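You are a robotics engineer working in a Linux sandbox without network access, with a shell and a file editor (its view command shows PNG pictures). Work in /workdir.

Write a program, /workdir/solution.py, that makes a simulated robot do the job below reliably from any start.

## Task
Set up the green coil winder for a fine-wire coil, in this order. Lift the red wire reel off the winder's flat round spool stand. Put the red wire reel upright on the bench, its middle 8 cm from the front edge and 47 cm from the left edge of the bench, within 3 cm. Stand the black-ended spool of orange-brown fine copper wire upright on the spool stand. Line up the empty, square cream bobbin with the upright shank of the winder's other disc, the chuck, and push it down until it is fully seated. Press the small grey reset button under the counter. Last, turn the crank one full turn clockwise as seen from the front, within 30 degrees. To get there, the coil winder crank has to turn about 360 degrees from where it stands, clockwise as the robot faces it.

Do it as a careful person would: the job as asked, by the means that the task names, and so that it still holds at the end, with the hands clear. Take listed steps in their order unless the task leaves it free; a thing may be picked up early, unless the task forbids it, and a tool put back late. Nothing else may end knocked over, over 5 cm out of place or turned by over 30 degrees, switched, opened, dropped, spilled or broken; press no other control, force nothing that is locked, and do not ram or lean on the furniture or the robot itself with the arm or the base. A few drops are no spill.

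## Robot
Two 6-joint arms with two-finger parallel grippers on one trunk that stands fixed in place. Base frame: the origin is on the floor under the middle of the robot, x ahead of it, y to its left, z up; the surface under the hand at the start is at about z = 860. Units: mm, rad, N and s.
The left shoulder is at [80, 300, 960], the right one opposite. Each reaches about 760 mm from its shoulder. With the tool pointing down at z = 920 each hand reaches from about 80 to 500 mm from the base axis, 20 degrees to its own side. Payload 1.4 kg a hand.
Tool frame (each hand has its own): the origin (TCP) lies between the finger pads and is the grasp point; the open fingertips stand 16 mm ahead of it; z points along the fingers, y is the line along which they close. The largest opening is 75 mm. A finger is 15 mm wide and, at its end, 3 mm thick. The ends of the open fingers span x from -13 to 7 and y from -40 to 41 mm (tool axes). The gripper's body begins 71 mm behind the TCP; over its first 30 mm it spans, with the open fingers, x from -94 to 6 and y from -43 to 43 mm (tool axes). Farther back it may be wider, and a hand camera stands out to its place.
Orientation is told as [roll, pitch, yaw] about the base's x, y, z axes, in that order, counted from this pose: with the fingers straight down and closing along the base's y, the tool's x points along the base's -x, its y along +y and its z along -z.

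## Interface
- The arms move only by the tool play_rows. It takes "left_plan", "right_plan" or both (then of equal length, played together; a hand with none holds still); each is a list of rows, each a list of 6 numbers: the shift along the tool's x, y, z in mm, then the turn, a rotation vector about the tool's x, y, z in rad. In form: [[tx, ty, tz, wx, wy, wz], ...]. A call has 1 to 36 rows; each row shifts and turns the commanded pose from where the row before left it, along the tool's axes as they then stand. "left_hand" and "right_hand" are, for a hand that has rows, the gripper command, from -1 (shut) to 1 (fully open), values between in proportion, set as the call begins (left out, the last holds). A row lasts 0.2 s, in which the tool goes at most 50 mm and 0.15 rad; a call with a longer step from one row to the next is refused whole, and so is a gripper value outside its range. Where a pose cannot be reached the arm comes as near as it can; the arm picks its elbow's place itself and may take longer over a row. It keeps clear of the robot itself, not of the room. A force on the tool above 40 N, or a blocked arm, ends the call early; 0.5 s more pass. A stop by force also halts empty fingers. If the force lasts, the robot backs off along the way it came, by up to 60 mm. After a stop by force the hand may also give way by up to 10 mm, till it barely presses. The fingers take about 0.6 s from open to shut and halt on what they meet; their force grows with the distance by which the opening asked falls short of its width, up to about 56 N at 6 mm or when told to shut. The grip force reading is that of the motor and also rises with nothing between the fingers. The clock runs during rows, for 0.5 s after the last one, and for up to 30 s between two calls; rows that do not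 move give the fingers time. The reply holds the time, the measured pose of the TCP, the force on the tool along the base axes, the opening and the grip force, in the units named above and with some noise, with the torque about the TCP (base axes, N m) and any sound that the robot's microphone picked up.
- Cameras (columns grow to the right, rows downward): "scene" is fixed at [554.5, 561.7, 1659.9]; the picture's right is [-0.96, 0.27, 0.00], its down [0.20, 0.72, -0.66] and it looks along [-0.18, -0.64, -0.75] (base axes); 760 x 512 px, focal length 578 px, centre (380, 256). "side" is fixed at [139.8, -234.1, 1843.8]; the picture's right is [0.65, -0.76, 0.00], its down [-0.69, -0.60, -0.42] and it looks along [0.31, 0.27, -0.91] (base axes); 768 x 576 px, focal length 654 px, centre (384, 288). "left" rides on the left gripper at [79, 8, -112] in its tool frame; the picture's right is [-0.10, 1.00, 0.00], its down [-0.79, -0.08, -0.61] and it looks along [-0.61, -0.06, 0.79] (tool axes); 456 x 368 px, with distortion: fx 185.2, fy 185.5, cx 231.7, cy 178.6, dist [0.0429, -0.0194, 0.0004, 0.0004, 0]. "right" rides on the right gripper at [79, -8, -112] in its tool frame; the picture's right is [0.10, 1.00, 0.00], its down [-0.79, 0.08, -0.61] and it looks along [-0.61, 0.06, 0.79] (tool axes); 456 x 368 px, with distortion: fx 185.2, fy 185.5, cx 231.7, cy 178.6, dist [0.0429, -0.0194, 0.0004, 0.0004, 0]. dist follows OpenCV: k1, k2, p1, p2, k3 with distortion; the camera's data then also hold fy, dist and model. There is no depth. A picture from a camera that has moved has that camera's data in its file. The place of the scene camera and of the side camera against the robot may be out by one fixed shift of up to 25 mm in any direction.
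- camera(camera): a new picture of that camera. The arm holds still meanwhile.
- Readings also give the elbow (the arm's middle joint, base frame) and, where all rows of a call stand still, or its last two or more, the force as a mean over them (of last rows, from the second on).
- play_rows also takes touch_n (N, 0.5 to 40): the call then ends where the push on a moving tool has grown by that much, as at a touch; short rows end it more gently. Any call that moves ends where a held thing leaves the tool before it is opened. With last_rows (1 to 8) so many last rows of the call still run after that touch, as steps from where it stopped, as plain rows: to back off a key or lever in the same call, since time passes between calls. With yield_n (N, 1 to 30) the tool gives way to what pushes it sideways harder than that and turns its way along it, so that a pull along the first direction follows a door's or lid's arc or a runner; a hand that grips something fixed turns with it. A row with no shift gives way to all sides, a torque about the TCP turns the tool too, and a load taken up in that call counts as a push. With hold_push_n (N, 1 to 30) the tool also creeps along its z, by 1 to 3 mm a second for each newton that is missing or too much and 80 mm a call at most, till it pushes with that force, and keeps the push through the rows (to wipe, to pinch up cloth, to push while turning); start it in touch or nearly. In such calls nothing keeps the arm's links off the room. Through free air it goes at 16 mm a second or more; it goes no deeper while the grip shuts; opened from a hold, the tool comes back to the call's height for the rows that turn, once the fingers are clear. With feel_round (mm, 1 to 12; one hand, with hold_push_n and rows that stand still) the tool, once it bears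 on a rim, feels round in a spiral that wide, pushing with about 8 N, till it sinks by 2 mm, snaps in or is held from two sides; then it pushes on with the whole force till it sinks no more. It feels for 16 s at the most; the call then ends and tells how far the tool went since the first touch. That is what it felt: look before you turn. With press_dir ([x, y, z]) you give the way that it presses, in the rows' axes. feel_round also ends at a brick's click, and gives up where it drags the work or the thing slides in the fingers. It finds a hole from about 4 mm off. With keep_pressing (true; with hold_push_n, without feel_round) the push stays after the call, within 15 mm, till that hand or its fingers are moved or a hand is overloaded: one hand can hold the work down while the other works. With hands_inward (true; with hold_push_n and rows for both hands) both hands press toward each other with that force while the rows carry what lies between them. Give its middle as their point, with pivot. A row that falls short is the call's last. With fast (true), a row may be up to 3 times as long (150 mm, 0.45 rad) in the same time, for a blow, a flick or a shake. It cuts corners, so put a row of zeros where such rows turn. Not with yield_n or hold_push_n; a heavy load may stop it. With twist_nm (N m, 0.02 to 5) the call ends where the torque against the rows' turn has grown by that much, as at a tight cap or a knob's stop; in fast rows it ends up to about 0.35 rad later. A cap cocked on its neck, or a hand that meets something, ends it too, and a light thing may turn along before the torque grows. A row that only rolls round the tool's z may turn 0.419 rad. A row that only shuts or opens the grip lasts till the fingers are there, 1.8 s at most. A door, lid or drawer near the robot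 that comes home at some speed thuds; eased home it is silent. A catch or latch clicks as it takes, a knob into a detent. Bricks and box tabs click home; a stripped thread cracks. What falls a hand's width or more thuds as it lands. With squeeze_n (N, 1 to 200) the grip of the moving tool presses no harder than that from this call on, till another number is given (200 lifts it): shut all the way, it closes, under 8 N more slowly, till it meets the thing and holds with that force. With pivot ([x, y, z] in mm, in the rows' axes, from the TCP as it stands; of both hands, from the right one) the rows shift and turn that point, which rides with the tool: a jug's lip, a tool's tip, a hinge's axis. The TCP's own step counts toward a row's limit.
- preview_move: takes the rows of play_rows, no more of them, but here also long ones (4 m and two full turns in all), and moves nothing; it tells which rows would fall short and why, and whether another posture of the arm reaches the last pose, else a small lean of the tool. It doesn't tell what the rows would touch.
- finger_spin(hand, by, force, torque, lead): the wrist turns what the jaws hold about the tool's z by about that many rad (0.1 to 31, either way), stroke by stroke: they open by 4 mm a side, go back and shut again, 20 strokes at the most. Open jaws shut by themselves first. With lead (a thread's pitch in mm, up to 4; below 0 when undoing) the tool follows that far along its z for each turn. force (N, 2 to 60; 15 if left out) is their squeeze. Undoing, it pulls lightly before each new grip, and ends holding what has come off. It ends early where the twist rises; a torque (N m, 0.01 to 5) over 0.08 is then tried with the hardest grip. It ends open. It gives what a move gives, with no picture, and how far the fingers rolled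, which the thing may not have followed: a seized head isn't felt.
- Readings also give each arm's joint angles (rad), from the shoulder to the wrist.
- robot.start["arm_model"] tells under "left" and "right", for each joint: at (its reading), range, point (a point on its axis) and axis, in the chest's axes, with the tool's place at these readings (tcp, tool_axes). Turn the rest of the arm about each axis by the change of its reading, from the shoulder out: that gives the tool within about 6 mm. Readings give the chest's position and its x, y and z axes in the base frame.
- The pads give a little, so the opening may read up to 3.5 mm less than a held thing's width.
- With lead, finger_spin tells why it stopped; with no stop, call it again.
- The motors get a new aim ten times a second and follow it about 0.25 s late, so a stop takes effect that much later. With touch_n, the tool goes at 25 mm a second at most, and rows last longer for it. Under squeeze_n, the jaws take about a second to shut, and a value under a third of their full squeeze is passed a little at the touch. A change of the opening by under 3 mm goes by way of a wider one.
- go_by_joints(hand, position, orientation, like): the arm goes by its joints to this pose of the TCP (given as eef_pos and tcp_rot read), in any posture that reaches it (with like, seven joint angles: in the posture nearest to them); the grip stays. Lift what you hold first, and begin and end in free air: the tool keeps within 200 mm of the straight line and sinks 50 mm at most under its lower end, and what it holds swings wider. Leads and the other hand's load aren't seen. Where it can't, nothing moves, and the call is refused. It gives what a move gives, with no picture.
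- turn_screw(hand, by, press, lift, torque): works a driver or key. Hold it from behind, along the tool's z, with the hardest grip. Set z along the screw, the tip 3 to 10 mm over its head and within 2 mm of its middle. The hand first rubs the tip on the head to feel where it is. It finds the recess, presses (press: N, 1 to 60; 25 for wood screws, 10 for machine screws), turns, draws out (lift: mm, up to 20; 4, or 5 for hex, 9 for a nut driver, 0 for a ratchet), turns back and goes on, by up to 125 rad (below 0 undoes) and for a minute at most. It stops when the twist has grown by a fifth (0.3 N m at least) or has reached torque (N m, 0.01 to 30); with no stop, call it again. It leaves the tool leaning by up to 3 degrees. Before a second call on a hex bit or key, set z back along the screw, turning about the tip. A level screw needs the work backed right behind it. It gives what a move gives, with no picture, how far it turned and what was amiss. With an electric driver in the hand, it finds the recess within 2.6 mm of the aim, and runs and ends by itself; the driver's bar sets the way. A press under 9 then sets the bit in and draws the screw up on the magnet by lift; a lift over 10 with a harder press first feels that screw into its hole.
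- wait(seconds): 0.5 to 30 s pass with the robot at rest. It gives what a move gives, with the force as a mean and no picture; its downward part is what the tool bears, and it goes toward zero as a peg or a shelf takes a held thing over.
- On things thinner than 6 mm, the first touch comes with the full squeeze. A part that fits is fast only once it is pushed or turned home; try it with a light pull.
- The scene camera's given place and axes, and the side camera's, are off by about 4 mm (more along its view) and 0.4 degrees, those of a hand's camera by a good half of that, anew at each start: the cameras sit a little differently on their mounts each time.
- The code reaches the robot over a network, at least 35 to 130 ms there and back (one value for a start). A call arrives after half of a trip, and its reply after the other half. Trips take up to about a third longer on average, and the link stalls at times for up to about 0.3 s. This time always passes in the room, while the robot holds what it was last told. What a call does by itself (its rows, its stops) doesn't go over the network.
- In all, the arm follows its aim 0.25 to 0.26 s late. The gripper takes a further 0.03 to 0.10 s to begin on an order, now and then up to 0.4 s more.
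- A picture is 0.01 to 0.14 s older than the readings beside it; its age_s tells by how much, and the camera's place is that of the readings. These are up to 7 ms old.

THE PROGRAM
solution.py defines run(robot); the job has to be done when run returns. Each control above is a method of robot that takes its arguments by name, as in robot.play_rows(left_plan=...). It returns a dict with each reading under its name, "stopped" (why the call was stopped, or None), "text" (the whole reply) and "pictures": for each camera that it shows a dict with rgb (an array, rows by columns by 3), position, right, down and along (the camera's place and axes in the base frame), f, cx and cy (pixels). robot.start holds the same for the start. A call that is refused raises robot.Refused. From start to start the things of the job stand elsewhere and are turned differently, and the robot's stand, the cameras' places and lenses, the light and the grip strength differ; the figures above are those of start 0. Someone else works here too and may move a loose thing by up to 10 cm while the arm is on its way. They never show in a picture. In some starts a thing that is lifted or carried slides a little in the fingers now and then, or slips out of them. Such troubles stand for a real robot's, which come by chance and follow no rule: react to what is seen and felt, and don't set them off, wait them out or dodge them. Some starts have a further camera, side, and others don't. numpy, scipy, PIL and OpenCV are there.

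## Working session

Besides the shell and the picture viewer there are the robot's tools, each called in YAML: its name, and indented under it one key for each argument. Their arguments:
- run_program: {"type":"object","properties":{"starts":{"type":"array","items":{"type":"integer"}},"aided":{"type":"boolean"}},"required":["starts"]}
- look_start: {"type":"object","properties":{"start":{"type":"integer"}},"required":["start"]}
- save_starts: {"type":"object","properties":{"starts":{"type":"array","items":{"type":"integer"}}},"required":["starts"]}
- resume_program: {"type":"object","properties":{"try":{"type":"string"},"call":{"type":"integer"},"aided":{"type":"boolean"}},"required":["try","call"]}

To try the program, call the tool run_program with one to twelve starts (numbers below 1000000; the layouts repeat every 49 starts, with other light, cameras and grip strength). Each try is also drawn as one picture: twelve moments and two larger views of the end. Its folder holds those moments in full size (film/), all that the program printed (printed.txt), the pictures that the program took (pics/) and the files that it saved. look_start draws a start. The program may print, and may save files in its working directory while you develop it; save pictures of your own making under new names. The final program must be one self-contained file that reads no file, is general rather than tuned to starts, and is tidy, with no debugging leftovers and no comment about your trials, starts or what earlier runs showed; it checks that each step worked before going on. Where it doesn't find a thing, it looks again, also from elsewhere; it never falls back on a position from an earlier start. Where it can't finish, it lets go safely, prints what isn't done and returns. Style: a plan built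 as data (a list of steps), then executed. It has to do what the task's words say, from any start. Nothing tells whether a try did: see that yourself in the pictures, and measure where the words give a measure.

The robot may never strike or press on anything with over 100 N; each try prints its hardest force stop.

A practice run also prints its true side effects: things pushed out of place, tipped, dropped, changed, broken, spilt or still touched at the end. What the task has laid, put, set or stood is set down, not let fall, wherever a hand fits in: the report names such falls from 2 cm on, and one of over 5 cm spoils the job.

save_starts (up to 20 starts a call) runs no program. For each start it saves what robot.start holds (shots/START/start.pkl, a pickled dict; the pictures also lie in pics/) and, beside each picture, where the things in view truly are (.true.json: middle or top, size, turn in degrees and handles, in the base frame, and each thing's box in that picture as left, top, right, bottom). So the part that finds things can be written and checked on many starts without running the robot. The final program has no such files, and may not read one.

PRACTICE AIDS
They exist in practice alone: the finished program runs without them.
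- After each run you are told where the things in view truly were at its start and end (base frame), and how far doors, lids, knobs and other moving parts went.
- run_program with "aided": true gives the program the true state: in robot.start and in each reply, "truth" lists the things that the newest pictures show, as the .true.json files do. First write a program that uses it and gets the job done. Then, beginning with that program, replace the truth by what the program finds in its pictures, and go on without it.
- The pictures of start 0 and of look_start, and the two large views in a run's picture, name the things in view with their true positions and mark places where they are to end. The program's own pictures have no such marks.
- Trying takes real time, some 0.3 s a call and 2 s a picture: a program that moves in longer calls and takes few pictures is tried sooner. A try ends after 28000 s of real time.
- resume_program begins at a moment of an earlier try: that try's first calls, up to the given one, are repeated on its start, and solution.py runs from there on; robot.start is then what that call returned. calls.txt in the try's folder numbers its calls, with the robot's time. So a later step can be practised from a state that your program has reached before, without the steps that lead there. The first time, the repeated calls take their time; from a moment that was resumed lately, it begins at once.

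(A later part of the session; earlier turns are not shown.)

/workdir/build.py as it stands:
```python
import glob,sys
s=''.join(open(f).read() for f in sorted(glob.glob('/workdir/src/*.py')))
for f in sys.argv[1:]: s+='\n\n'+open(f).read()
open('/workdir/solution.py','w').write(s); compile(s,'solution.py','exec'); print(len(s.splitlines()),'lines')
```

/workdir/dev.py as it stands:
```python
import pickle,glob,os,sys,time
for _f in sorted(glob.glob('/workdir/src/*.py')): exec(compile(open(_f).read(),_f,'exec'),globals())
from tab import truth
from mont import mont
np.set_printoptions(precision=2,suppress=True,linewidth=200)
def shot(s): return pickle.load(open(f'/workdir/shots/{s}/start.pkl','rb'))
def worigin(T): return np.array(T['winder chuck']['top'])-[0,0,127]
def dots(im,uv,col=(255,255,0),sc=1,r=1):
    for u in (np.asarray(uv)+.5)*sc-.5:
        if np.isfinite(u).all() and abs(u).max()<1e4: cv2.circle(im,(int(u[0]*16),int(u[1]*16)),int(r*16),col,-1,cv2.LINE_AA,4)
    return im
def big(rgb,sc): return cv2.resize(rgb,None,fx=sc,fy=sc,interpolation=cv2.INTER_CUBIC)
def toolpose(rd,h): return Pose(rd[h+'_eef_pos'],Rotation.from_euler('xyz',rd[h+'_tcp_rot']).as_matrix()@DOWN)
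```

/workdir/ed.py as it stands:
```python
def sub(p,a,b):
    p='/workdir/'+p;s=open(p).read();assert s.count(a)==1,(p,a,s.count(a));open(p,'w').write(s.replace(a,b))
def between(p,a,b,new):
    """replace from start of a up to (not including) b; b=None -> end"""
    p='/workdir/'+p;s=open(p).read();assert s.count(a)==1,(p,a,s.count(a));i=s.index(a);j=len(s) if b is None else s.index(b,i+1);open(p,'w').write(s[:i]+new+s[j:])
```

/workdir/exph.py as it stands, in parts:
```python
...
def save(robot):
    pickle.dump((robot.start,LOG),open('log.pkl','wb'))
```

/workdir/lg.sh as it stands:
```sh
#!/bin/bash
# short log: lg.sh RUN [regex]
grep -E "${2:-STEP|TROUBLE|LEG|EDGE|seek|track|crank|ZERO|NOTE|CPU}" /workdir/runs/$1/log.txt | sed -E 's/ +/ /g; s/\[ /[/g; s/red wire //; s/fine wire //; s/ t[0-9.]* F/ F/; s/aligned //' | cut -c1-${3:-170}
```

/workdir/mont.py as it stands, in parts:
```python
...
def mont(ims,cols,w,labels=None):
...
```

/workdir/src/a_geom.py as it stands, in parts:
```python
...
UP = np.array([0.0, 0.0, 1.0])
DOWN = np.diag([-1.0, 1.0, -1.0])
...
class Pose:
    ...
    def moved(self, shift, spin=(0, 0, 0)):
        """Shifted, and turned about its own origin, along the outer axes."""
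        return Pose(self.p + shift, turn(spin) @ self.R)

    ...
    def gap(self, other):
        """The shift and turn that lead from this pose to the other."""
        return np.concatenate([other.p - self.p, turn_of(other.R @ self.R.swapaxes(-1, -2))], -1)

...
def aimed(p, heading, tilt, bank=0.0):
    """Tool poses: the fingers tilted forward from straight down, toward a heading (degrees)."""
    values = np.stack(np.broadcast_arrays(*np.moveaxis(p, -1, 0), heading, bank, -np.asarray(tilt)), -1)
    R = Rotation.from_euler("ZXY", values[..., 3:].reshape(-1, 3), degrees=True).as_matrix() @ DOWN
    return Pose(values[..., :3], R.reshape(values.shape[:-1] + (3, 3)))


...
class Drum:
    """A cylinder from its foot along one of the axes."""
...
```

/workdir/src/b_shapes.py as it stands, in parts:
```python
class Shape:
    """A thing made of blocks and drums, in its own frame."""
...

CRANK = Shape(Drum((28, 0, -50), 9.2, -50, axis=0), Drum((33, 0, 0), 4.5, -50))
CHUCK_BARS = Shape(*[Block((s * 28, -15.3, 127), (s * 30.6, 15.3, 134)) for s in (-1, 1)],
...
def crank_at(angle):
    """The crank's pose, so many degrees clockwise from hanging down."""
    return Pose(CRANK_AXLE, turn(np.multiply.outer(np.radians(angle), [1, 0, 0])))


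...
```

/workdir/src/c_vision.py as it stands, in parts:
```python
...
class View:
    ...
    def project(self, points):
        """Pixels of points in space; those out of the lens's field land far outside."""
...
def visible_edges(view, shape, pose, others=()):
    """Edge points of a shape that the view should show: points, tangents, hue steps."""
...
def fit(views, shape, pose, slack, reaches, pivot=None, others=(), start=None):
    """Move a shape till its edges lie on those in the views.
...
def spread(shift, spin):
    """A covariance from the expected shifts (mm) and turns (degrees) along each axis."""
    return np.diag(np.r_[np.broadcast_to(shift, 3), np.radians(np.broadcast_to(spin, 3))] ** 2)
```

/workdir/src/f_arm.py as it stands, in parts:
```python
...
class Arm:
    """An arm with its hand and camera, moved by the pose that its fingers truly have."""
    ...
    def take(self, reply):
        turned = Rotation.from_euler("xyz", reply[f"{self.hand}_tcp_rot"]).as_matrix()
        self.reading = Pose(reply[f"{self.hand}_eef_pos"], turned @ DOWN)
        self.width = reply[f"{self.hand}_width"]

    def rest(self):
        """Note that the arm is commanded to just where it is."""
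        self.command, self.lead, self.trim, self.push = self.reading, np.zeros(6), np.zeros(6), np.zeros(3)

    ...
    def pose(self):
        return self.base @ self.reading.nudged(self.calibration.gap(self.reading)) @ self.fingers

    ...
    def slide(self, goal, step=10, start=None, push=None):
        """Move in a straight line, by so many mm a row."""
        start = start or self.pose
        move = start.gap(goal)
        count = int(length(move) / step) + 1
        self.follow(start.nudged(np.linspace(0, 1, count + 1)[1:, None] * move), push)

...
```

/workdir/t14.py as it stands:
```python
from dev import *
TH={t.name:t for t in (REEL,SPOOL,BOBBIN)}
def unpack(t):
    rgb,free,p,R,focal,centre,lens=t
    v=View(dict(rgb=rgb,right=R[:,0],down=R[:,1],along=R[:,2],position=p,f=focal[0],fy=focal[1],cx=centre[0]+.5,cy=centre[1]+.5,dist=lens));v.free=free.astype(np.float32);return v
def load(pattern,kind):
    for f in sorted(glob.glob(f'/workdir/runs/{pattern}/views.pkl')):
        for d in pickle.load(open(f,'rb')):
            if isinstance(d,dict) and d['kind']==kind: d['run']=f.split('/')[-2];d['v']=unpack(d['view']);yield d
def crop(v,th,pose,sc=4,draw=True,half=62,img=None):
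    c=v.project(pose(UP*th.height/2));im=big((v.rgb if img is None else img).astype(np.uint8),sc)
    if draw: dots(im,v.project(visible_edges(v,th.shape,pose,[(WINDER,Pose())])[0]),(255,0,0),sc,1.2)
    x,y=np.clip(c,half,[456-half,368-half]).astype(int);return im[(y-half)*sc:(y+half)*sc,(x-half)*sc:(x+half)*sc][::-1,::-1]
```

View /workdir/v/a.png

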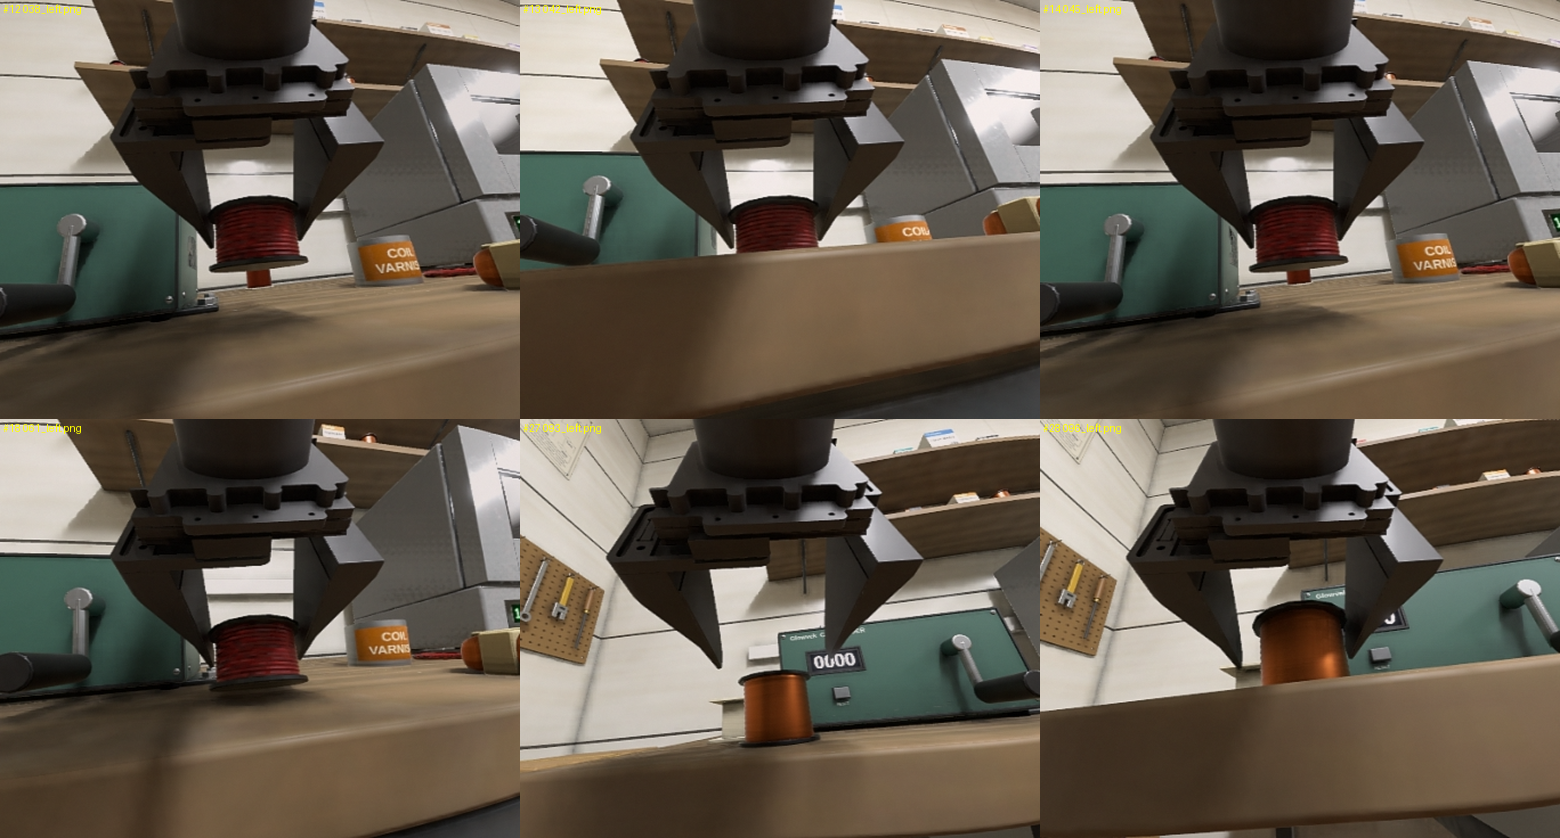

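```bash
cd /workdir && ls runs/015_start3 && ./lg.sh 015_start3 "." 170 | grep -v "search#" | sed -n 121,215p
```

```text
calls.txt
film
film.png
log.txt
pics
printed.txt
solution.py
views.pkl
 l go 17 to [20.3 -134.6 193.5 0. 75.5 -0.1] miss [-3.5 0.7 3. ] [0.1 0.9 0. ] F[-11.4 0.7 -4.4] w61.5 g33.6 
 l look#30 True fix [-3.2 1.9 1.1] [-0.1 -0.3 0. ] doubt 1.0
 track spool sup 0.80 n 129 like 0.75 mid [12. -132.3 183.9] yaw 0.0 lean 3.8 moved [0.8 -0. -1.1] TRUE mid [12. -132. 183.] yaw 103.0 tilt 4
NOTE left hand out of reach, approached as far as the arm can row 5 (row 5: the arm is stretched; short by 7.0 mm and 0.0 rad)
 l go 5 to [22.4 -134.7 194.5 0. 71. 0. ] miss [-6.4 1.3 3.1] [0.2 -0.3 0.1] F[-6.7 0.4 -2.3] w61.5 g33.8 
NOTE left hand out of reach, approached as far as the arm can row 1 (row 1: the arm is stretched; short by 4.0 mm and 0.0 rad)
TROUBLE the left arm fell short of its way
 l look#31 True fix [-0.5 0.3 1. ] [-0.1 -0.1 -0.1] doubt 1.0
 track spool sup 0.78 n 125 like 0.72 mid [13.2 -133.3 170.8] yaw -0.0 lean 1.2 moved [-0.2 0.1 -0. ] TRUE mid [13. -133. 168.] yaw 103.0 tilt 2
LEG spool left hand [2.6 0.2 38.6 0. 71. 0. ] take 0 leave 8 cost 0.0 to [-161. 0. 0.]
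 l go 16 to [-158.4 0.6 70.6 7.5 71. 0. ] miss [-3.7 1.5 5. ] [0.1 -0.8 0.5] F[1.1 -0.9 1.1] w61.5 g34.6 
 l look#32 True fix [0.2 -0.3 -0.7] [-0.1 0. 0.1] doubt 1.4
 track spool sup 0.74 n 121 like 0.69 mid [-164.2 1.2 61.2] yaw 8.1 lean 0.8 moved [0.2 -0. -0.1] TRUE mid [-164. 0. 60.] yaw 111.0 tilt 1
 l go 2 to [-158.6 0.5 70.6 7.5 71. 0.2] miss [-2.3 -0.1 2.9] [-0.1 -0.2 0.2] F[-8.1 -3.5 -1.8] w61.5 g34.1 
 l go 1 to [-158.6 0.5 70.6 7.5 71. 0.2] miss [-1.6 -0.1 3. ] [-0. -0.2 0.3] F[-3.9 -1.8 -0.8] w61.5 g34.5 
 l go 1 to [-158.6 0.5 70.6 7.5 71. 0.2] miss [0.1 1.5 2.5] [0.3 -0.2 0.1] F[-5.2 -2.7 -2.6] w61.5 g34.0 
 l look#33 True fix [-0.9 0.2 0. ] [-0.1 -0. 0.1] doubt 1.3
 track spool sup 0.68 n 110 like 0.64 mid [-161.7 1.8 59.5] yaw 7.6 lean 0.3 moved [-0. 0. -0.] TRUE mid [-162. 1. 59.] yaw 111.0 tilt 0
 l go 1 to [-158.6 0.4 70.6 7.5 71.1 0.3] miss [1.2 -0.4 3.1] [0.1 -0.4 -0.2] F[-2.6 -1.1 -0.7] w61.5 g33.8 
 l go 1 to [-158.6 0.4 70.6 7.5 71.1 0.3] miss [-1.5 0.5 -1.4] [0.1 0.2 0.2] F[-1.6 0.7 -1.6] w61.5 g34.4 
 l look#34 True fix [-0.9 0.9 0.6] [0. -0.1 0.2] doubt 1.2
 track spool sup 0.70 n 115 like 0.67 mid [-162.3 1.2 56.4] yaw 7.9 lean 0.8 moved [0.8 -0.2 0.2] TRUE mid [-164. 1. 56.] yaw 111.0 tilt 0
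 l go 8 to [-159.8 0.6 38.4 7.5 71.7 0.3] miss [-1. -0.6 1.5] [0.2 0.1 -0.1] F[0. 0.2 0.1] w61.5 g34.5 
 l go 1 to [-159.8 0.6 38.4 7.5 71.7 0.3] miss [0.3 1.8 0.7] [0.2 -0.6 0.2] F[-1.8 -0.9 3.2] w61.5 g33.9 
 l look#35 True fix [-2.1 0.2 0.5] [0.1 0.3 0.1] doubt 1.4
 track spool sup 0.91 n 147 like 0.85 mid [-167.1 2.3 26.9] yaw 7.8 lean 1.5 moved [-3.8 0.1 0.6] TRUE mid [-163. 0. 26.] yaw 111.0 tilt 1
 l go 1 to [-161.7 2.6 39.7 7.8 72.1 0.5] miss [1.3 0.5 0.1] [-0.1 -0.3 0.1] F[-1.4 -1.4 0.7] w61.5 g33.8 
 l open_to 79 F[-4.5 -2.2 1.3] w75.1 g0.2
 l go 11 to [-215.2 -3.6 76.1 8. 73.6 0.7] miss [-1.3 0.9 0.2] [0.7 -1.1 0.6] F[4.5 0.8 -2. ] w75.1 g0.0 
 l look#36 True fix [-0.5 -0.2 0.8] [-0. -0.1 0. ] doubt 1.5
 track spool sup 0.76 n 109 like 0.67 mid [-162.2 2.2 26.3] yaw 7.8 lean 0.8 moved [3.1 -0.5 -0.6] TRUE mid [-162. 1. 25.] yaw 111.0 tilt 0
LEG spool left hand [0. -0. 37. -0. 75. 0.] take 8 leave 0 cost 3.5 to [20. -135. 124.]
 l open_to 75 F[2.5 0. -0.8] w75.1 g0.1
 l go 2 to [-219.8 -5.4 68.9 7.5 75. 0. ] miss [-1.7 1.9 -0.4] [0.4 -0.7 0.6] F[1. -0.6 1.2] w75.1 g0.0 
 l look#37 True fix [-0.9 0. 0.5] [0. -0. 0.] doubt 1.5
 track spool sup 0.77 n 109 like 0.68 mid [-161.5 2. 26.3] yaw 7.8 lean 0.1 moved [0.4 -0.3 -0. ] TRUE mid [-162. 1. 25.] yaw 111.0 tilt 0
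 l go 4 to [-190.3 -1.8 53.6 7.5 75. 0. ] miss [-2.1 2.8 0.3] [0.5 -0.4 0.6] F[-3.7 -0.2 0.9] w75.1 g0.0 
 l go 1 to [-190.3 -1.8 53.6 7.5 75. -0. ] miss [-1.1 1.4 0.3] [0.4 -0.4 0.3] F[-2.7 -0.9 0.4] w75.1 g0.1 
 l go 5 to [-161.5 2. 38.3 7.5 75. 0. ] miss [-1.8 2. 1.4] [0.6 -0.7 0.5] F[-4.3 0.1 1.6] w75.1 g0.1 
 l look#38 False fix [-0.8 0.2 0.4] [-0. -0. 0.] doubt 2.0
 track spool sup 0.50 n 98 like 0.46 mid [-162.6 0.2 26. ] yaw 7.8 lean 0.9 moved [-1.4 -1.5 -0.3] TRUE mid [-162. 1. 25.] yaw 111.0 tilt 0
 l go 2 to [-162.5 0. 38. 7.5 75. 0. ] miss [-0.2 1.8 1.9] [0.4 -0.8 0.3] F[-1.1 0.2 1.4] w75.1 g0.0 
 l go 2 to [-162.5 0. 38. 7.5 75. 0. ] miss [-0.9 0.9 0.3] [0.2 -0.3 0.1] F[-2.1 0. 0.2] w75.1 g0.1 
 l open_to 0 F[-2.9 -1.9 0.1] w61.7 g36.6
 l go 1 to [-163.2 -0.2 38.3 7.5 75.4 -0. ] miss [1.1 -0. 1.2] [-0.1 -0. -0.1] F[-1.4 -0.2 -3.5] w61.7 g36.8 
 l go 6 to [-163.2 -0.2 70.3 7.5 75.4 -0. ] miss [-0.6 -0. 5.7] [0.2 -0.3 -0. ] F[0. 0.7 -4.4] w61.7 g36.6 
 l go 1 to [-163.2 -0.2 70.3 7.5 75.4 -0. ] miss [-0.2 0.4 6.1] [0.1 -0.5 0.4] F[-0.7 0.4 -0.4] w61.7 g36.7 
 l look#39 True fix [-0.8 1.4 -0.5] [-0.1 -0. 0.3] doubt 1.3
 track spool sup 0.84 n 138 like 0.79 mid [-161.6 1.7 64.2] yaw 8.3 lean 0.2 moved [1.8 -0.6 0.5] TRUE mid [-163. 1. 63.] yaw 111.0 tilt 0
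LEG spool left hand [-2.5 0.3 36.8 0. 75.9 -0.2] take 0 leave 0 cost 1.3 to [20. -135. 124.]
 l go 15 to [17.5 -134.7 192.8 0. 75.9 -0.2] miss [-7.5 0. 6.7] [0.6 0.3 0.3] F[-8.9 0.8 -5.1] w61.7 g36.7 
 l look#40 True fix [-0.7 0.7 1.3] [0. 0. -0.1] doubt 0.9
 track spool sup 0.83 n 134 like 0.76 mid [11.3 -134.2 188.8] yaw 0.1 lean 0.6 moved [-0.3 -0.1 -0.1] TRUE mid [9. -134. 188.] yaw 103.0 tilt 1
 l go 3 to [18. -134.6 192.9 -0. 75.5 -0.2] miss [-7.1 1.4 7.1] [0.6 0. 0.1] F[1. 0.6 -2. ] w61.7 g36.7 
 l go 3 to [18. -134.6 192.9 -0. 75.5 -0.2] miss [-3. 0.2 2. ] [0.2 0.1 0.1] F[-9.9 0. -4.6] w61.7 g36.2 
 l go 1 to [18. -134.6 192.9 -0. 75.5 -0.2] miss [-0.7 1.7 2.2] [0.2 -0. 0.2] F[-7.7 -0.4 -3.9] w61.7 g37.1 
 l look#41 True fix [-1.3 -1. -0. ] [0. -0.3 -0.1] doubt 0.9
 track spool sup 0.84 n 133 like 0.77 mid [18. -134.3 183.2] yaw 0.1 lean 0.4 moved [-0.1 -0.1 0. ] TRUE mid [16. -135. 183.] yaw 103.0 tilt 0
 l go 1 to [18.1 -134.6 192.9 -0. 75.5 -0.2] miss [-1.1 0.6 1.9] [0.2 -0.2 0.1] F[-9.7 0.7 -5. ] w61.7 g36.6 
 l look#42 True fix [-1.1 -0.1 0.4] [0. -0.2 -0.1] doubt 0.8
 track spool sup 0.85 n 136 like 0.78 mid [18. -134.6 183.2] yaw 0.0 lean 0.5 moved [0. -0. -0.] TRUE mid [16. -135. 183.] yaw 103.0 tilt 0
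 l go 1 to [18. -134.6 192.9 -0. 75.5 -0.2] miss [-1.2 -0.1 1.9] [0.1 -0.3 -0.1] F[-10.1 0.1 -4.2] w61.7 g36.1 
 l go 9 to [18. -134.6 160.9 -0. 75.5 -0.2] miss [-1.1 0.4 7.9] [0. -0.4 0. ] F[4.4 -0.1 -1.1] w61.7 g36.4 
 l go 1 to [18. -134.6 160.9 -0. 75.5 -0.2] miss [-0.2 -0. -1.6] [-0. -0.2 0.1] F[-8.2 -0.5 -0.2] w61.7 g36.7 
 l look#43 False fix [-1. 0.2 0.5] [0. -0.1 0. ] doubt 1.4
 track spool sup 0.65 n 42 like 0.63 mid [18.9 -134.7 147.6] yaw 0.1 lean 1.0 moved [-0.6 0.1 -0.3] TRUE mid [18. -135. 149.] yaw 104.0 tilt 0
 l go 1 to [16.9 -134.4 159.8 0.1 75.8 -0.2] miss [2.6 0.2 0.8] [-0. -1.2 -0.1] F[4.1 -0.3 3.2] w61.7 g36.5 
 l open_to 79 F[2.6 0.3 2. ] w75.3 g0.0
 l go 11 to [-38.9 -134.6 189. 0. 76.9 -0.2] miss [-1.1 -1.4 2.4] [-0. -1.2 -0. ] F[6. 0.4 0.7] w75.3 g0.1 
 l look#44 True fix [0.2 1.7 1.8] [0.3 0.4 0. ] doubt 1.0
 track spool sup 0.75 n 106 like 0.69 mid [22.1 -135. 149.2] yaw 0.0 lean 2.1 moved [-0.7 -0.6 0.8] TRUE mid [19. -135. 149.] yaw 103.0 tilt 0
STEP seat the bobbin on the chuck
LEG bobbin left hand [0. -0. 39. -0. 60. 0.] take 2 leave 0 cost 4.0 to [-161. -60. 0.]
 l open_to 65 F[5.8 0.4 0. ] w65.2 g0.0
 l go 16 to [-108.9 128.3 84.3 2.2 60. 0. ] miss [-2. -0.7 5.4] [0.3 -1. 0.4] F[-6.3 -3.8 0.1] w65.2 g0.1 
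 l look#45 True fix [-1.3 0.9 0.3] [-0.1 -0. 0.2] doubt 1.3
 track bobbin sup 0.85 n 125 like 0.00 mid [-59.4 130.8 23.6] yaw 1.9 lean 0.4 moved [-2.8 1. 0.8] TRUE mid [-58. 130. 22.] yaw 2.0 tilt 0
 l go 4 to [-85.3 129.7 62.6 2.2 60. 0. ] miss [-2.3 1. 5.3] [0.5 -0.7 0.5] F[-10.8 -6.5 -1.8] w65.2 g0.0 
 l go 2 to [-85.3 129.7 62.6 2.2 60. 0. ] miss [-1.7 0.3 4.7] [0.5 -0.7 0.4] F[-5.7 -3.4 -0.5] w65.2 g0.0 
 l go 2 to [-85.3 129.7 62.6 2.2 60. 0. ] miss [-1.1 1.3 4.3] [0.4 -0.6 0.4] F[-5.3 -1.7 -0.2] w65.2 g0.1 
 l go 2 to [-85.3 129.7 62.6 2.2 60. 0. ] miss [-0.9 0.3 -0.2] [-0.1 -0.1 -0.3] F[-12.6 -8.7 -2.1] w65.2 g0.1 
 l go 5 to [-59.4 130.7 40.1 2.2 60. 0. ] miss [-1.5 0.9 2.5] [-0.2 -0.1 -0.1] F[-7.8 -4.2 -0.2] w65.2 g0.1 
 l look#46 True fix [-2.1 2.3 -0.1] [-0. -0.2 -0.2] doubt 1.2
 track bobbin sup 0.80 n 144 like 0.00 mid [-60. 132.8 23.3] yaw 2.4 lean 0.1 moved [-0.5 2. -0.3] TRUE mid [-58. 130. 22.] yaw 2.0 tilt 0
 l go 2 to [-60. 132.8 39.8 2.2 60. 0. ] miss [-1.5 0.9 2. ] [-0.1 -0.2 0.1] F[-5.1 -2.8 -0.2] w65.2 g0.0 
 l go 1 to [-60. 132.8 39.8 2.2 60. 0. ] miss [-1.1 0.7 0.9] [-0. -0.2 0.2] F[-7.5 -3.5 0.3] w65.2 g0.1 
 l open_to 0 F[-6.4 -3.3 0.4] w49.5 g36.5
 l go 1 to [-60.1 133.1 40.8 2. 60.3 -0.1] miss [0.5 0.5 1. ] [0.1 -0.2 -0. ] F[1.3 1.8 0. ] w49.5 g36.4 
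 l go 6 to [-60.1 133.1 72.8 2. 60.3 -0.1] miss [-1.5 0.9 -0.8] [0.1 0. 0.3] F[0.4 -0.1 -2.4] w49.5 g36.2 
 l go 1 to [-60.1 133.1 72.8 2. 60.3 -0.1] miss [-1.7 -1. -2.3] [0.1 0.1 0.1] F[-3.8 -2.4 -1.2] w49.5 g37.0 
 l look#47 True fix [-1.5 0.8 1.2] [-0.1 -0. -0.2] doubt 1.1
 track bobbin sup 0.77 n 133 like 0.00 mid [-62.3 132.8 53.3] yaw 1.7 lean 0.3 moved [0.9 0.2 -0.8] TRUE mid [-60. 129. 52.] yaw 2.0 tilt 0
LEG bobbin left hand [-1.1 0.2 40.7 0.3 60.5 -0.2] take 0 leave 0 cost 0.0 to [-161. -60. 0.]
 l go 13 to [-162.1 -59.8 72.7 0.3 60.5 -0.2] miss [-0.8 -0.6 5. ] [0.5 -1.2 0.4] F[-4.3 -1. -0.3] w49.5 g36.8 
 l look#48 True fix [0.2 0.6 1.4] [0.1 -0.2 0. ] doubt 1.2
```

```bash
cd /workdir && ./lg.sh 015_start19 "." 150 | sed -n '/STEP turn/,$p' | head -50
```

```text
STEP turn the crank one full turn clockwise
 l open_to 42 F[1.5 -2.3 0.3] w42.5 g0.1
 l go 8 to [-180.8 -120. 63.7 -0. 65. 0. ] miss [0.4 -0.9 0.4] [-0.4 0.4 -0.1] F[-0.7 5.3 -1.5] w42.5 g0.2 
 l look#32 True fix [1.7 0.2 -0.9] [0. 0. -0.] doubt 1.5
 crank -1.2 TRUE -0.1
 l go 4 to [-153.6 -120.8 43.5 -0. 65. -1.2] miss [-0.6 0.2 -1.7] [0.3 0.5 0. ] F[-2. 2.2 1.8] w42.5 g0.0 
 l look#33 True fix [0.3 -1.1 -0.3] [-0.1 -0.2 -0.1] doubt 1.3
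 crank -0.6 TRUE -0.1
 l go 6 to [-126.4 -120.6 23.3 -0. 65. -0.6] miss [0.1 -0.3 0.6] [-0.1 0.4 -0. ] F[-2.1 3.3 -0.6] w42.5 g0.1 
 l look#34 True fix [0.7 -0.3 -3.6] [-0.1 -0.1 0.1] doubt 1.2
 crank -0.3 TRUE -0.1
 l go 1 to [-126.4 -120.3 23.3 -0. 65. -0.3] miss [-1.2 -1.4 -1.9] [-0.3 0.2 -0.2] F[2.3 -4.6 -0.7] w42.5 g0.0 
 l open_to 0 F[1.7 -1.3 0.8] w19.2 g34.3
 l go 10 to [-126.4 -83.4 38.4 -0. 65. 45. ] miss [-1. -1. -1.8] [-0.4 0.4 -0.2] F[-2.9 4.2 0.7] w19.2 g33.6 
 l open_to 40 F[-0.6 0.5 0.4] w40.3 g0.0
 l look#35 True fix [0.6 1.4 1.4] [0. -0.3 0.1] doubt 1.3
 crank 45.1 TRUE 44.7
 l go 20 to [-126.4 -85.8 38.5 -0. 65. -44.9] miss [0. -0.1 0.8] [-0.1 0.3 -0.1] F[-1.2 -0.5 2.8] w40.3 g0.0 
 l look#36 True fix [-0.4 -1.6 1.6] [0. -0.1 -0.1] doubt 1.4
 crank 45.7 TRUE 44.7
 l open_to 0 F[-0.4 0.1 3.6] w19.2 g34.3
 l go 18 to [-126.4 -83.4 109.2 -0. 65. 45. ] miss [-1.4 0.9 1. ] [0.4 0.3 -0.1] F[-3.1 10.9 -1.3] w19.2 g34.9 
 l open_to 40 F[-0.5 0.1 0.5] w40.1 g0.0
 l look#37 True fix [1.1 -0.9 -1.1] [0. -0.1 0.1] doubt 1.2
 crank 135.2 TRUE 134.4
 l go 20 to [-126.4 -86. 109.3 -0. 65. -44.8] miss [0.3 0.3 -0.8] [0.4 0.3 -0. ] F[1.7 -3.8 -0.9] w40.1 g0.1 
 l look#38 True fix [-0.4 -0.4 -1.7] [0. 0.2 -0.2] doubt 1.1
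 crank 134.8 TRUE 134.4
 l open_to 0 F[2.5 -2.9 -0.3] w19.2 g34.4
NOTE left hand out of reach, approached as far as the arm can row 19 (row 19: the arm can't take that pose from this posture; short by 4.0 mm and 0.07
TROUBLE the left arm fell short of its way
 l go 1 to [-128.9 -147.9 111.6 -0.6 64.4 39.9] miss [-0. 0. 0.2] [0. 0. 0.] F[-2.7 3.6 1.1] w19.2 g34.6 
 l open_to 39 F[0.3 1.9 -0.7] w39.0 g0.0
 l open_to 42 F[-0.5 0. -0.7] w42.2 g0.0
 l go 19 to [-180.8 -67.7 141.9 -0. 65. -45.2] miss [1.2 -0.4 -2.6] [-0.1 -0.4 0.1] F[1.3 -4.2 0.3] w42.2 g0.1 
 l look#39 True fix [-0.2 -0.4 -0.5] [0.1 0.1 0. ] doubt 1.3
 crank None TRUE 187.4
TROUBLE the crank is not to be seen
 l go 1 to [-179.8 -68.5 138.8 -0.1 65.3 -45.2] miss [0.6 0.2 1. ] [-0.3 -0.3 -0.1] F[-0.2 -1.9 0.6] w42.2 g0.1 
 l open_to 62 F[0.4 -0.6 0. ] w61.9 g0.0
 l go 11 to [-233.3 -50. 172. -0.5 65.8 -45.5] miss [1.9 -0.3 -2.4] [-0.6 -0.5 0. ] F[0.9 0.2 -0.1] w61.9 g0.1 
 l open_to 42 F[1. -2.1 -0.5] w42.2 g0.1
 l go 4 to [-180.8 -67.7 141.9 -0. 65. -45.2] miss [1.8 0.9 -1.5] [-0.4 -0.6 0.1] F[-2.8 3.1 -0.6] w42.2 g0.1 
 l look#40 True fix [-0. -0.1 -0.1] [0. 0.1 0.2] doubt 1.2
 crank None TRUE 187.4
TROUBLE the crank is not to be seen
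 l go 1 to [-179. -67. 140.3 -0.2 65.8 -45.5] miss [1.8 -1. 0.1] [-0.3 -0.4 -0. ] F[-1.1 2. 0.3] w42.2 g0.0 
 l open_to 62 F[-1.3 0.7 1. ] w62.4 g0.0
 l go 11 to [-231.3 -50.8 174.6 -1.1 67. -46.5] miss [2.1 -0.5 -1.8] [-0.3 -0.5 0.3] F[2.3 -2.5 0.1] w62.4 g0.0 
 l open_to 42 F[1.4 -3.2 0.3] w42.2 g0.1
```

```bash
cd /workdir
cat > t18.py <<'E'
from t14 import *
ims=[];lab=[]
for d in load(sys.argv[1],'crank'):
    v=d['v'];T={t['name']:t for t in d['truth']}
    true=T['coil winder crank']['now'] if 'coil winder crank' in T else None
    if true is None: continue
    f=fit([v],CRANK,crank_at(true),spread(.7,(6,.2,.2)),(5,3,2))
    a=np.degrees(crank_at(true).gap(f.pose)[3])
    print(d['run'][4:],d['pic'],f'{true:.0f} sup {f.support:.2f} n {f.count} err {a:.1f}',end=' | ')
    if f.support<.5:
        im=big(v.rgb.astype(np.uint8),2);dots(im,v.project(visible_edges(v,CRANK,f.pose)[0]),(255,0,0),2,1.2)
        ims.append(im[::-1,::-1][200:736,150:760]);lab.append(f"{d['run']} {d['pic']} {true:.0f} {f.support:.2f}")
from PIL import Image
mont([Image.fromarray(i) for i in ims[::max(1,len(ims)//8)][:8]],4,480,lab[::max(1,len(ims)//8)][:8]).save('v/a.png')
E
python t18.py '015*'
```

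```text
start1 34 -0 sup 0.68 n 41 err -1.8 | start1 35 -0 sup 0.77 n 45 err -1.0 | start1 36 -0 sup 0.30 n 25 err -1.3 | start1 37 -0 sup 0.77 n 45 err -1.4 | start1 38 -0 sup 0.86 n 51 err -0.7 | start1 39 -0 sup 0.67 n 48 err -0.5 | start1 40 45 sup 0.55 n 42 err 0.7 | start1 41 45 sup 0.25 n 17 err -1.8 | start1 42 45 sup 0.44 n 22 err 0.3 | start1 43 45 sup 0.55 n 31 err -0.1 | start1 44 45 sup 0.63 n 39 err -0.1 | start1 45 136 sup 0.49 n 30 err -0.5 | start1 46 136 sup 0.77 n 62 err 0.3 | start1 47 224 sup 0.62 n 59 err 0.1 | start1 48 224 sup 0.70 n 41 err 0.1 | start1 49 315 sup 0.57 n 40 err -0.3 | start1 50 315 sup 0.79 n 56 err -0.8 | start1 51 357 sup 0.36 n 26 err 0.2 | start1 52 357 sup 0.75 n 43 err -0.7 | start1 53 357 sup 0.77 n 47 err -0.3 | start11 33 0 sup 0.76 n 42 err -0.6 | start11 34 0 sup 0.67 n 37 err -0.1 | start11 35 0 sup 0.51 n 34 err -0.4 | start11 36 45 sup 0.62 n 46 err 0.4 | start11 37 45 sup 0.55 n 41 err 0.4 | start11 38 136 sup 0.69 n 44 err 0.6 | start11 39 136 sup 0.62 n 58 err 0.1 | start11 40 225 sup 0.62 n 57 err 0.6 | start11 41 225 sup 0.57 n 34 err 0.5 | start11 42 315 sup 0.78 n 46 err -0.8 | start11 43 315 sup 0.56 n 41 err 0.2 | start11 44 361 sup 0.52 n 36 err -0.5 | start19 32 -0 sup 0.76 n 46 err -1.0 | start19 33 -0 sup 0.67 n 38 err -0.5 | start19 34 -0 sup 0.61 n 40 err -0.3 | start19 35 45 sup 0.58 n 41 err 0.5 | start19 36 45 sup 0.59 n 39 err 1.0 | start19 37 134 sup 0.69 n 44 err 0.8 | start19 38 134 sup 0.69 n 60 err 0.4 | start19 39 187 sup 0.60 n 41 err -0.5 | start19 40 187 sup 0.64 n 42 err 0.2 | start19 41 187 sup 0.61 n 41 err -0.1 | start19 42 187 sup 0.60 n 41 err -0.0 | start19 43 187 sup 0.58 n 40 err -0.1 | start23 35 0 sup 0.69 n 39 err -1.1 | start23 36 0 sup 0.72 n 38 err -0.6 | start23 37 0 sup 0.46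 n 33 err -0.4 | start23 38 44 sup 0.55 n 41 err -0.0 | start23 39 44 sup 0.53 n 33 err -0.2 | start23 40 135 sup 0.60 n 39 err 0.7 | start23 41 135 sup 0.74 n 60 err 0.6 | start23 42 225 sup 0.60 n 54 err -0.2 | start23 43 225 sup 0.64 n 38 err -0.2 | start23 44 317 sup 0.65 n 43 err -0.5 | start23 45 317 sup 0.66 n 47 err -0.6 | start23 46 359 sup 0.64 n 44 err -0.6 | start26 33 -0 sup 0.72 n 39 err -0.1 | start26 34 -0 sup 0.60 n 34 err -0.6 | start26 35 -0 sup 0.55 n 38 err -0.7 | start26 36 44 sup 0.52 n 37 err 0.6 | start26 37 44 sup 0.57 n 42 err 1.5 | start26 38 135 sup 0.72 n 48 err 0.3 | start26 39 135 sup 0.62 n 57 err 0.8 | start26 40 224 sup 0.65 n 61 err 0.4 | start26 41 224 sup 0.46 n 30 err -0.0 | start26 42 316 sup 0.65 n 42 err -0.5 | start26 43 316 sup 0.63 n 45 err -1.3 | start26 44 360 sup 0.52 n 36 err -1.0 | start3 73 0 sup 0.78 n 42 err -1.4 | start3 74 0 sup 0.65 n 32 err -0.1 | start3 75 0 sup 0.64 n 43 err -0.8 | start3 76 44 sup 0.56 n 41 err 0.1 | start3 77 44 sup 0.56 n 35 err 1.4 | start3 78 135 sup 0.55 n 35 err 0.1 | start3 79 135 sup 0.67 n 61 err -0.2 | start3 80 226 sup 0.67 n 59 err -0.5 | start3 81 226 sup 0.58 n 37 err 0.3 | start3 82 315 sup 0.60 n 40 err -0.2 | start3 83 315 sup 0.73 n 49 err -0.0 | start3 84 360 sup 0.50 n 34 err -0.4 | 
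```

View /workdir/v/a.png

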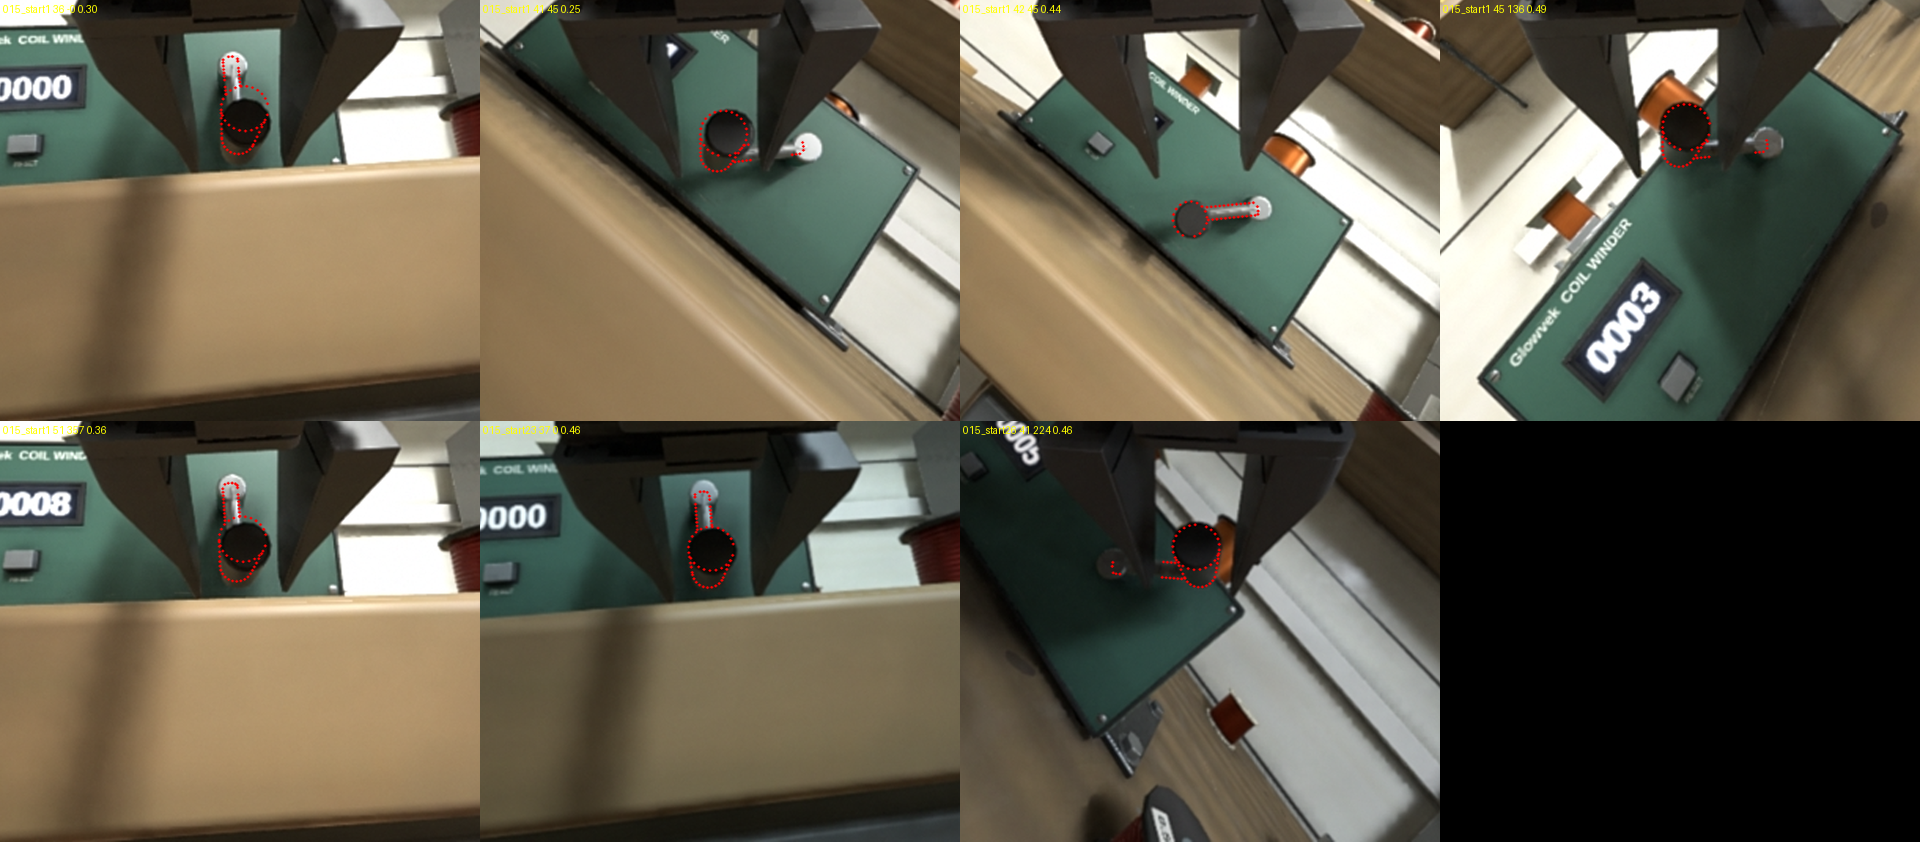

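```bash
cd /workdir && cat > t19.py <<'E'
from t14 import *
D=[]
for d in load('015*','crank'):
    T={t['name']:t for t in d['truth']}
    if 'coil winder crank' in T: D.append((d['v'],T['coil winder crank']['now']))
D=D[::2]
def mk(p): return Shape(Drum((p[0],0,-p[1]),p[2],p[3]-p[0],axis=0),Drum((p[4],0,-8),p[5],-42+p[6]))
def score(p,sl=1.2):
    sh=mk(p);fs=[fit([v],sh,crank_at(a),spread(sl,(6,.2,.2)),(5,3,2)) for v,a in D]
    return np.mean([f.support for f in fs]),np.min([f.support for f in fs])
p=np.array([28,50,9.2,-22,33,4.5,0.]);b=score(p);print(b)
for it in range(2):
  for i,st in enumerate([2,.5,.3,2,1.5,.3,4]):
    for sg in (1,-1):
        while True:
            q=p.copy();q[i]+=sg*st/(it+1);s=score(q)
            if s[0]>b[0]+.001: p,b=q,s
            else: break
  print(p,b)
E
time python t19.py
```

```text
(np.float64(0.7030302089786543), np.float64(0.2912956411276077))
[ 32.   50.    9.8 -22.   33.    3.9   4. ] (np.float64(0.8130041010237339), np.float64(0.2858370079675346))
[ 31.    49.75   9.8  -21.    33.75   3.9    4.  ] (np.float64(0.8199519789347656), np.float64(0.26235033720736334))
real	0m22.709s
user	0m19.767s
sys	0m2.994s
```

```bash
cd /workdir && python - <<'E'
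from ed import *
sub('src/b_shapes.py','CRANK = Shape(Drum((28, 0, -50), 9.2, -50, axis=0), Drum((33, 0, 0), 4.5, -50))','CRANK = Shape(Drum((31, 0, -50), 9.8, -52.5, axis=0), Drum((33.5, 0, -8), 3.9, -38))')
E
cat > t20.py <<'E'
from t14 import *
out=[]
for d in load(sys.argv[1],'crank'):
    T={t['name']:t for t in d['truth']}
    if 'coil winder crank' not in T: continue
    v,a=d['v'],T['coil winder crank']['now']
    an=a+3+np.arange(-180,180,10)
    fs=[fit([v],CRANK,crank_at(x),spread(1.2,(6,.2,.2)),(5,3,2)) for x in an]
    e=np.array([x+np.degrees(crank_at(x).gap(f.pose)[3])-a for x,f in zip(an,fs)])
    good=max((f for f,k in zip(fs,e) if abs(k)<5),key=lambda f:f.merit);bad=max((f for f,k in zip(fs,e) if abs(k)>=8),key=lambda f:f.merit)
    dist=-v.pose.p[0]
    out.append((dist,good.support,good.count,good.merit,bad.support,bad.count,bad.merit))
out=np.array(out)
for lo,hi in ((0,275),(275,305),(305,400)):
    o=out[(out[:,0]>lo)&(out[:,0]<=hi)];print(lo,hi,len(o));print(' min',o.min(0));print(' med',np.median(o,0));print(' max',o.max(0))
E
time python t20.py '015*'
```

```text
0 275 57
 min [259.67   0.13   8.     0.35   0.19   6.     0.58]
 med [263.18   0.83  50.     5.84   0.34  18.     1.43]
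 max [267.17   0.96  68.     7.17   0.59  26.     3.  ]
275 305 9
 min [286.43   0.76  38.     4.71   0.15  12.     0.54]
 med [289.85   0.9   44.     5.86   0.25  14.     0.95]
 max [292.17   0.95  49.     6.64   0.38  25.     1.91]
305 400 14
 min [313.     0.63  33.     3.85   0.24  15.     0.92]
 med [316.6    0.77  39.     4.72   0.28  18.     1.2 ]
 max [319.13   0.9   42.     5.82   0.31  21.     1.41]
real	0m35.139s
user	0m34.903s
sys	0m0.392s
```

```bash
cd /workdir && ./lg.sh 015_start3 "." 170 | grep -v "search#" | sed -n '216,$p' | grep -B7 -A3 -E "TROUBLE" | head -60; cat t12.py
```

```text
 track bobbin sup 0.81 n 149 like 0.00 mid [-161.4 -60.1 53.6] yaw -0.3 lean 0.6 moved [-2.7 1.8 -1.4] TRUE mid [-160. -61. 54.] yaw 0.0 tilt 1
LEG bobbin left hand [1.5 0.4 40.1 0.2 75.7 -0.4] take 0 leave 0 cost 3.3 to [0. 0. 127.]
 l go 15 to [1.5 0.4 209.1 0.2 75.7 -0.4] miss [-4.6 1.3 3.2] [0.4 -0.4 0.4] F[-8.1 -3.2 -2.6] w48.6 g34.0 
 l look#55 True fix [-1.9 -1.9 1.4] [-0.4 -0.3 0.3] doubt 1.1
 track bobbin sup 0.34 n 50 like 0.00 None TRUE mid [-1. -3. 178.] yaw 1.0 tilt 16
 track bobbin sup 0.80 n 134 like 0.00 mid [-1.6 -2.3 178.8] yaw 0.8 lean 16.0 moved [10.5 -2.9 -16.4] TRUE mid [-1. -3. 178.] yaw 1.0 tilt 16
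NOTE left hand out of reach, approached as far as the arm can row 8 (row 8: the arm is stretched; short by 3.0 mm and 0.017 rad)
TROUBLE the left arm fell short of its way
 l look#56 False fix [-0.9 -0.2 0.2] [-0. -0. 0.1] doubt 1.9
 track bobbin sup 0.76 n 131 like 0.00 mid [-10.6 -1.9 210.5] yaw 1.0 lean 14.0 moved [-0.1 -0. -0. ] TRUE mid [-8. 1. 214.] yaw 2.0 tilt 15
LEG bobbin left hand [6.3 -0.1 57.1 -0.3 60.7 3.2] take 0 leave 0 cost 0.0 to [-161. -60. 0.]
--
 l go 11 to [-58.7 2.2 204. 0.5 74.1 -0.1] miss [3.3 0.6 -23.4] [-0.4 1.3 0.5] F[12.1 2.8 1.7] w65.2 g0.1 
 l look#69 True fix [0.4 -0.5 -1.1] [-0. 0.4 0.1] doubt 1.0
 track bobbin sup 0.72 n 71 like 0.00 mid [0.4 3.1 150.3] yaw 1.4 lean 2.2 moved [0.1 1.1 -3.1] TRUE mid [2. 1. 149.] yaw 0.0 tilt 0
STEP press the reset button
 l open_to 0 F[5.3 2.3 -0.2] w0.3 g40.8
 l go 10 to [-156. 5. 42. -0. 58. 0.] miss [0.8 -1.9 -23.6] [-0.5 1.6 0.8] F[-0.7 -1.4 2.8] w0.3 g40.7 
 l look#70 True fix [0.1 -0.7 0.1] [0.1 0.1 -0. ] doubt 1.3
TROUBLE the left arm was stopped: stopped in row 4 (left hand): the force on the tool passed its limit at 40 N (the readings are from after the stop); the commanded pose 
 l go 1 to [-150.6 -0. 15.3 0.4 56.7 -0.9] miss [0.1 -0.2 -0.2] [-0. 0.1 -0.1] F[-3.2 -1. 0. ] w0.0 g0.0 
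 l open_to 20 F[-1.4 -1.1 0.8] w20.0 g0.0
 l go 12 to [-200.4 -1.5 63.3 0.3 56.6 -1.2] miss [1.9 -0.7 -2.8] [0.2 0.4 0.3] F[4.5 0.7 -0.3] w19.9 g0.1 
from dev import *
N={'insulated wire reel':REEL,'fine copper wire spool':SPOOL,'coil bobbin':BOBBIN}
class R: pass
def world(s):
    r=R();r.start=shot(s);T=truth(s);O=worigin(T);arms=[Arm(r,h) for h in('left','right')]
    for a in arms: a.base=Pose(-O)
    room=Room(arms);room.front,room.left=-210,220
    for n,th in N.items():
        t=T[n];room.places[th]=standing(np.array(t['centre'])*[1,1,0]+[0,0,t['foot_top_z'][0]]-O,t['yaw'])
    return room,O
if __name__=='__main__':
  for s in range(int(sys.argv[1]),49,2):
    room,O=world(s);line=f'{s:2d} {O[:2].astype(int)}';t0=time.time()
    for th,goal in((REEL,Spot(Pose((-130,-250,0)))),(SPOOL,Spot(Pose(STAND))),(BOBBIN,Spot(Pose(CHUCK),38))):
        line+=' |'
        if th is not BOBBIN: room.places[th]=goal.pose;continue
        for k in range(3):
            try: l=choose_leg(room,th,goal)
            except Trouble as e: line+=' FAIL';room.places[th]=goal.pose;break
            line+=f' {l.arm.hand[0]}{l.hold.tilt:.0f}/{l.take:.0f}/{l.leave:.0f}:{l.cost:.0f}'+(f' s{l.hold.short:.0f}h{l.hold.high:.0f}k{(l.take-room.places[th].yaw+45)%90-45:.0f}' if th.square else '');room.places[th]=l.goal.pose
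            if l.goal is goal: break
            line+=f' @{l.goal.pose.p[:2].astype(int)}'
    print(line,f'{time.time()-t0:.0f}s',flush=True)
```

```bash
cd /workdir && cat > e9.py <<'E'
def run(robot):
    np.set_printoptions(precision=1,suppress=True)
    a=Arm(robot,'left')
    def st(t): print(t,'cmd-read',a.reading.gap(a.command)[:3],np.degrees(a.reading.gap(a.command)[3:]))
    a.slide(a.pose.moved(UP*150),20);st('up')
    r=robot.preview_move(left_plan=[[0,0,0,0,0,0]]);print({k:v for k,v in r.items() if k!='pictures'})
    r=robot.preview_move(left_plan=[[-400,0,0,0,0,0]]);print(r['text'])
    P=a.reading
    j=robot.play_rows(left_plan=[[-30,0,0,0,0,0]]*8);print(j['text'][:700]);a.take(j)
    for k in range(3):
        a.rest();P=a.reading.moved([-4.*k,0,0])
        try:
            r=robot.go_by_joints(hand='left',position=P.p.tolist(),orientation=Rotation.from_matrix(P.R@DOWN).as_euler('xyz').tolist(),like=j['left_joint angles'])
            a.take(r);a.command=P;print(r['time_s']-j['time_s'],r['stopped']);st('joints');j=r
        except robot.Refused as e: print('refused',e)
    a.slide(aimed(np.array([300,300,1100.]),0,45),20);st('back')
    P=a.command
    r=robot.go_by_joints(hand='left',position=P.p.tolist(),orientation=Rotation.from_matrix(P.R@DOWN).as_euler('xyz').tolist());a.take(r);st('same');print(r['text'][:200])
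E
python build.py e9.py
```

```text
1458 lines
```

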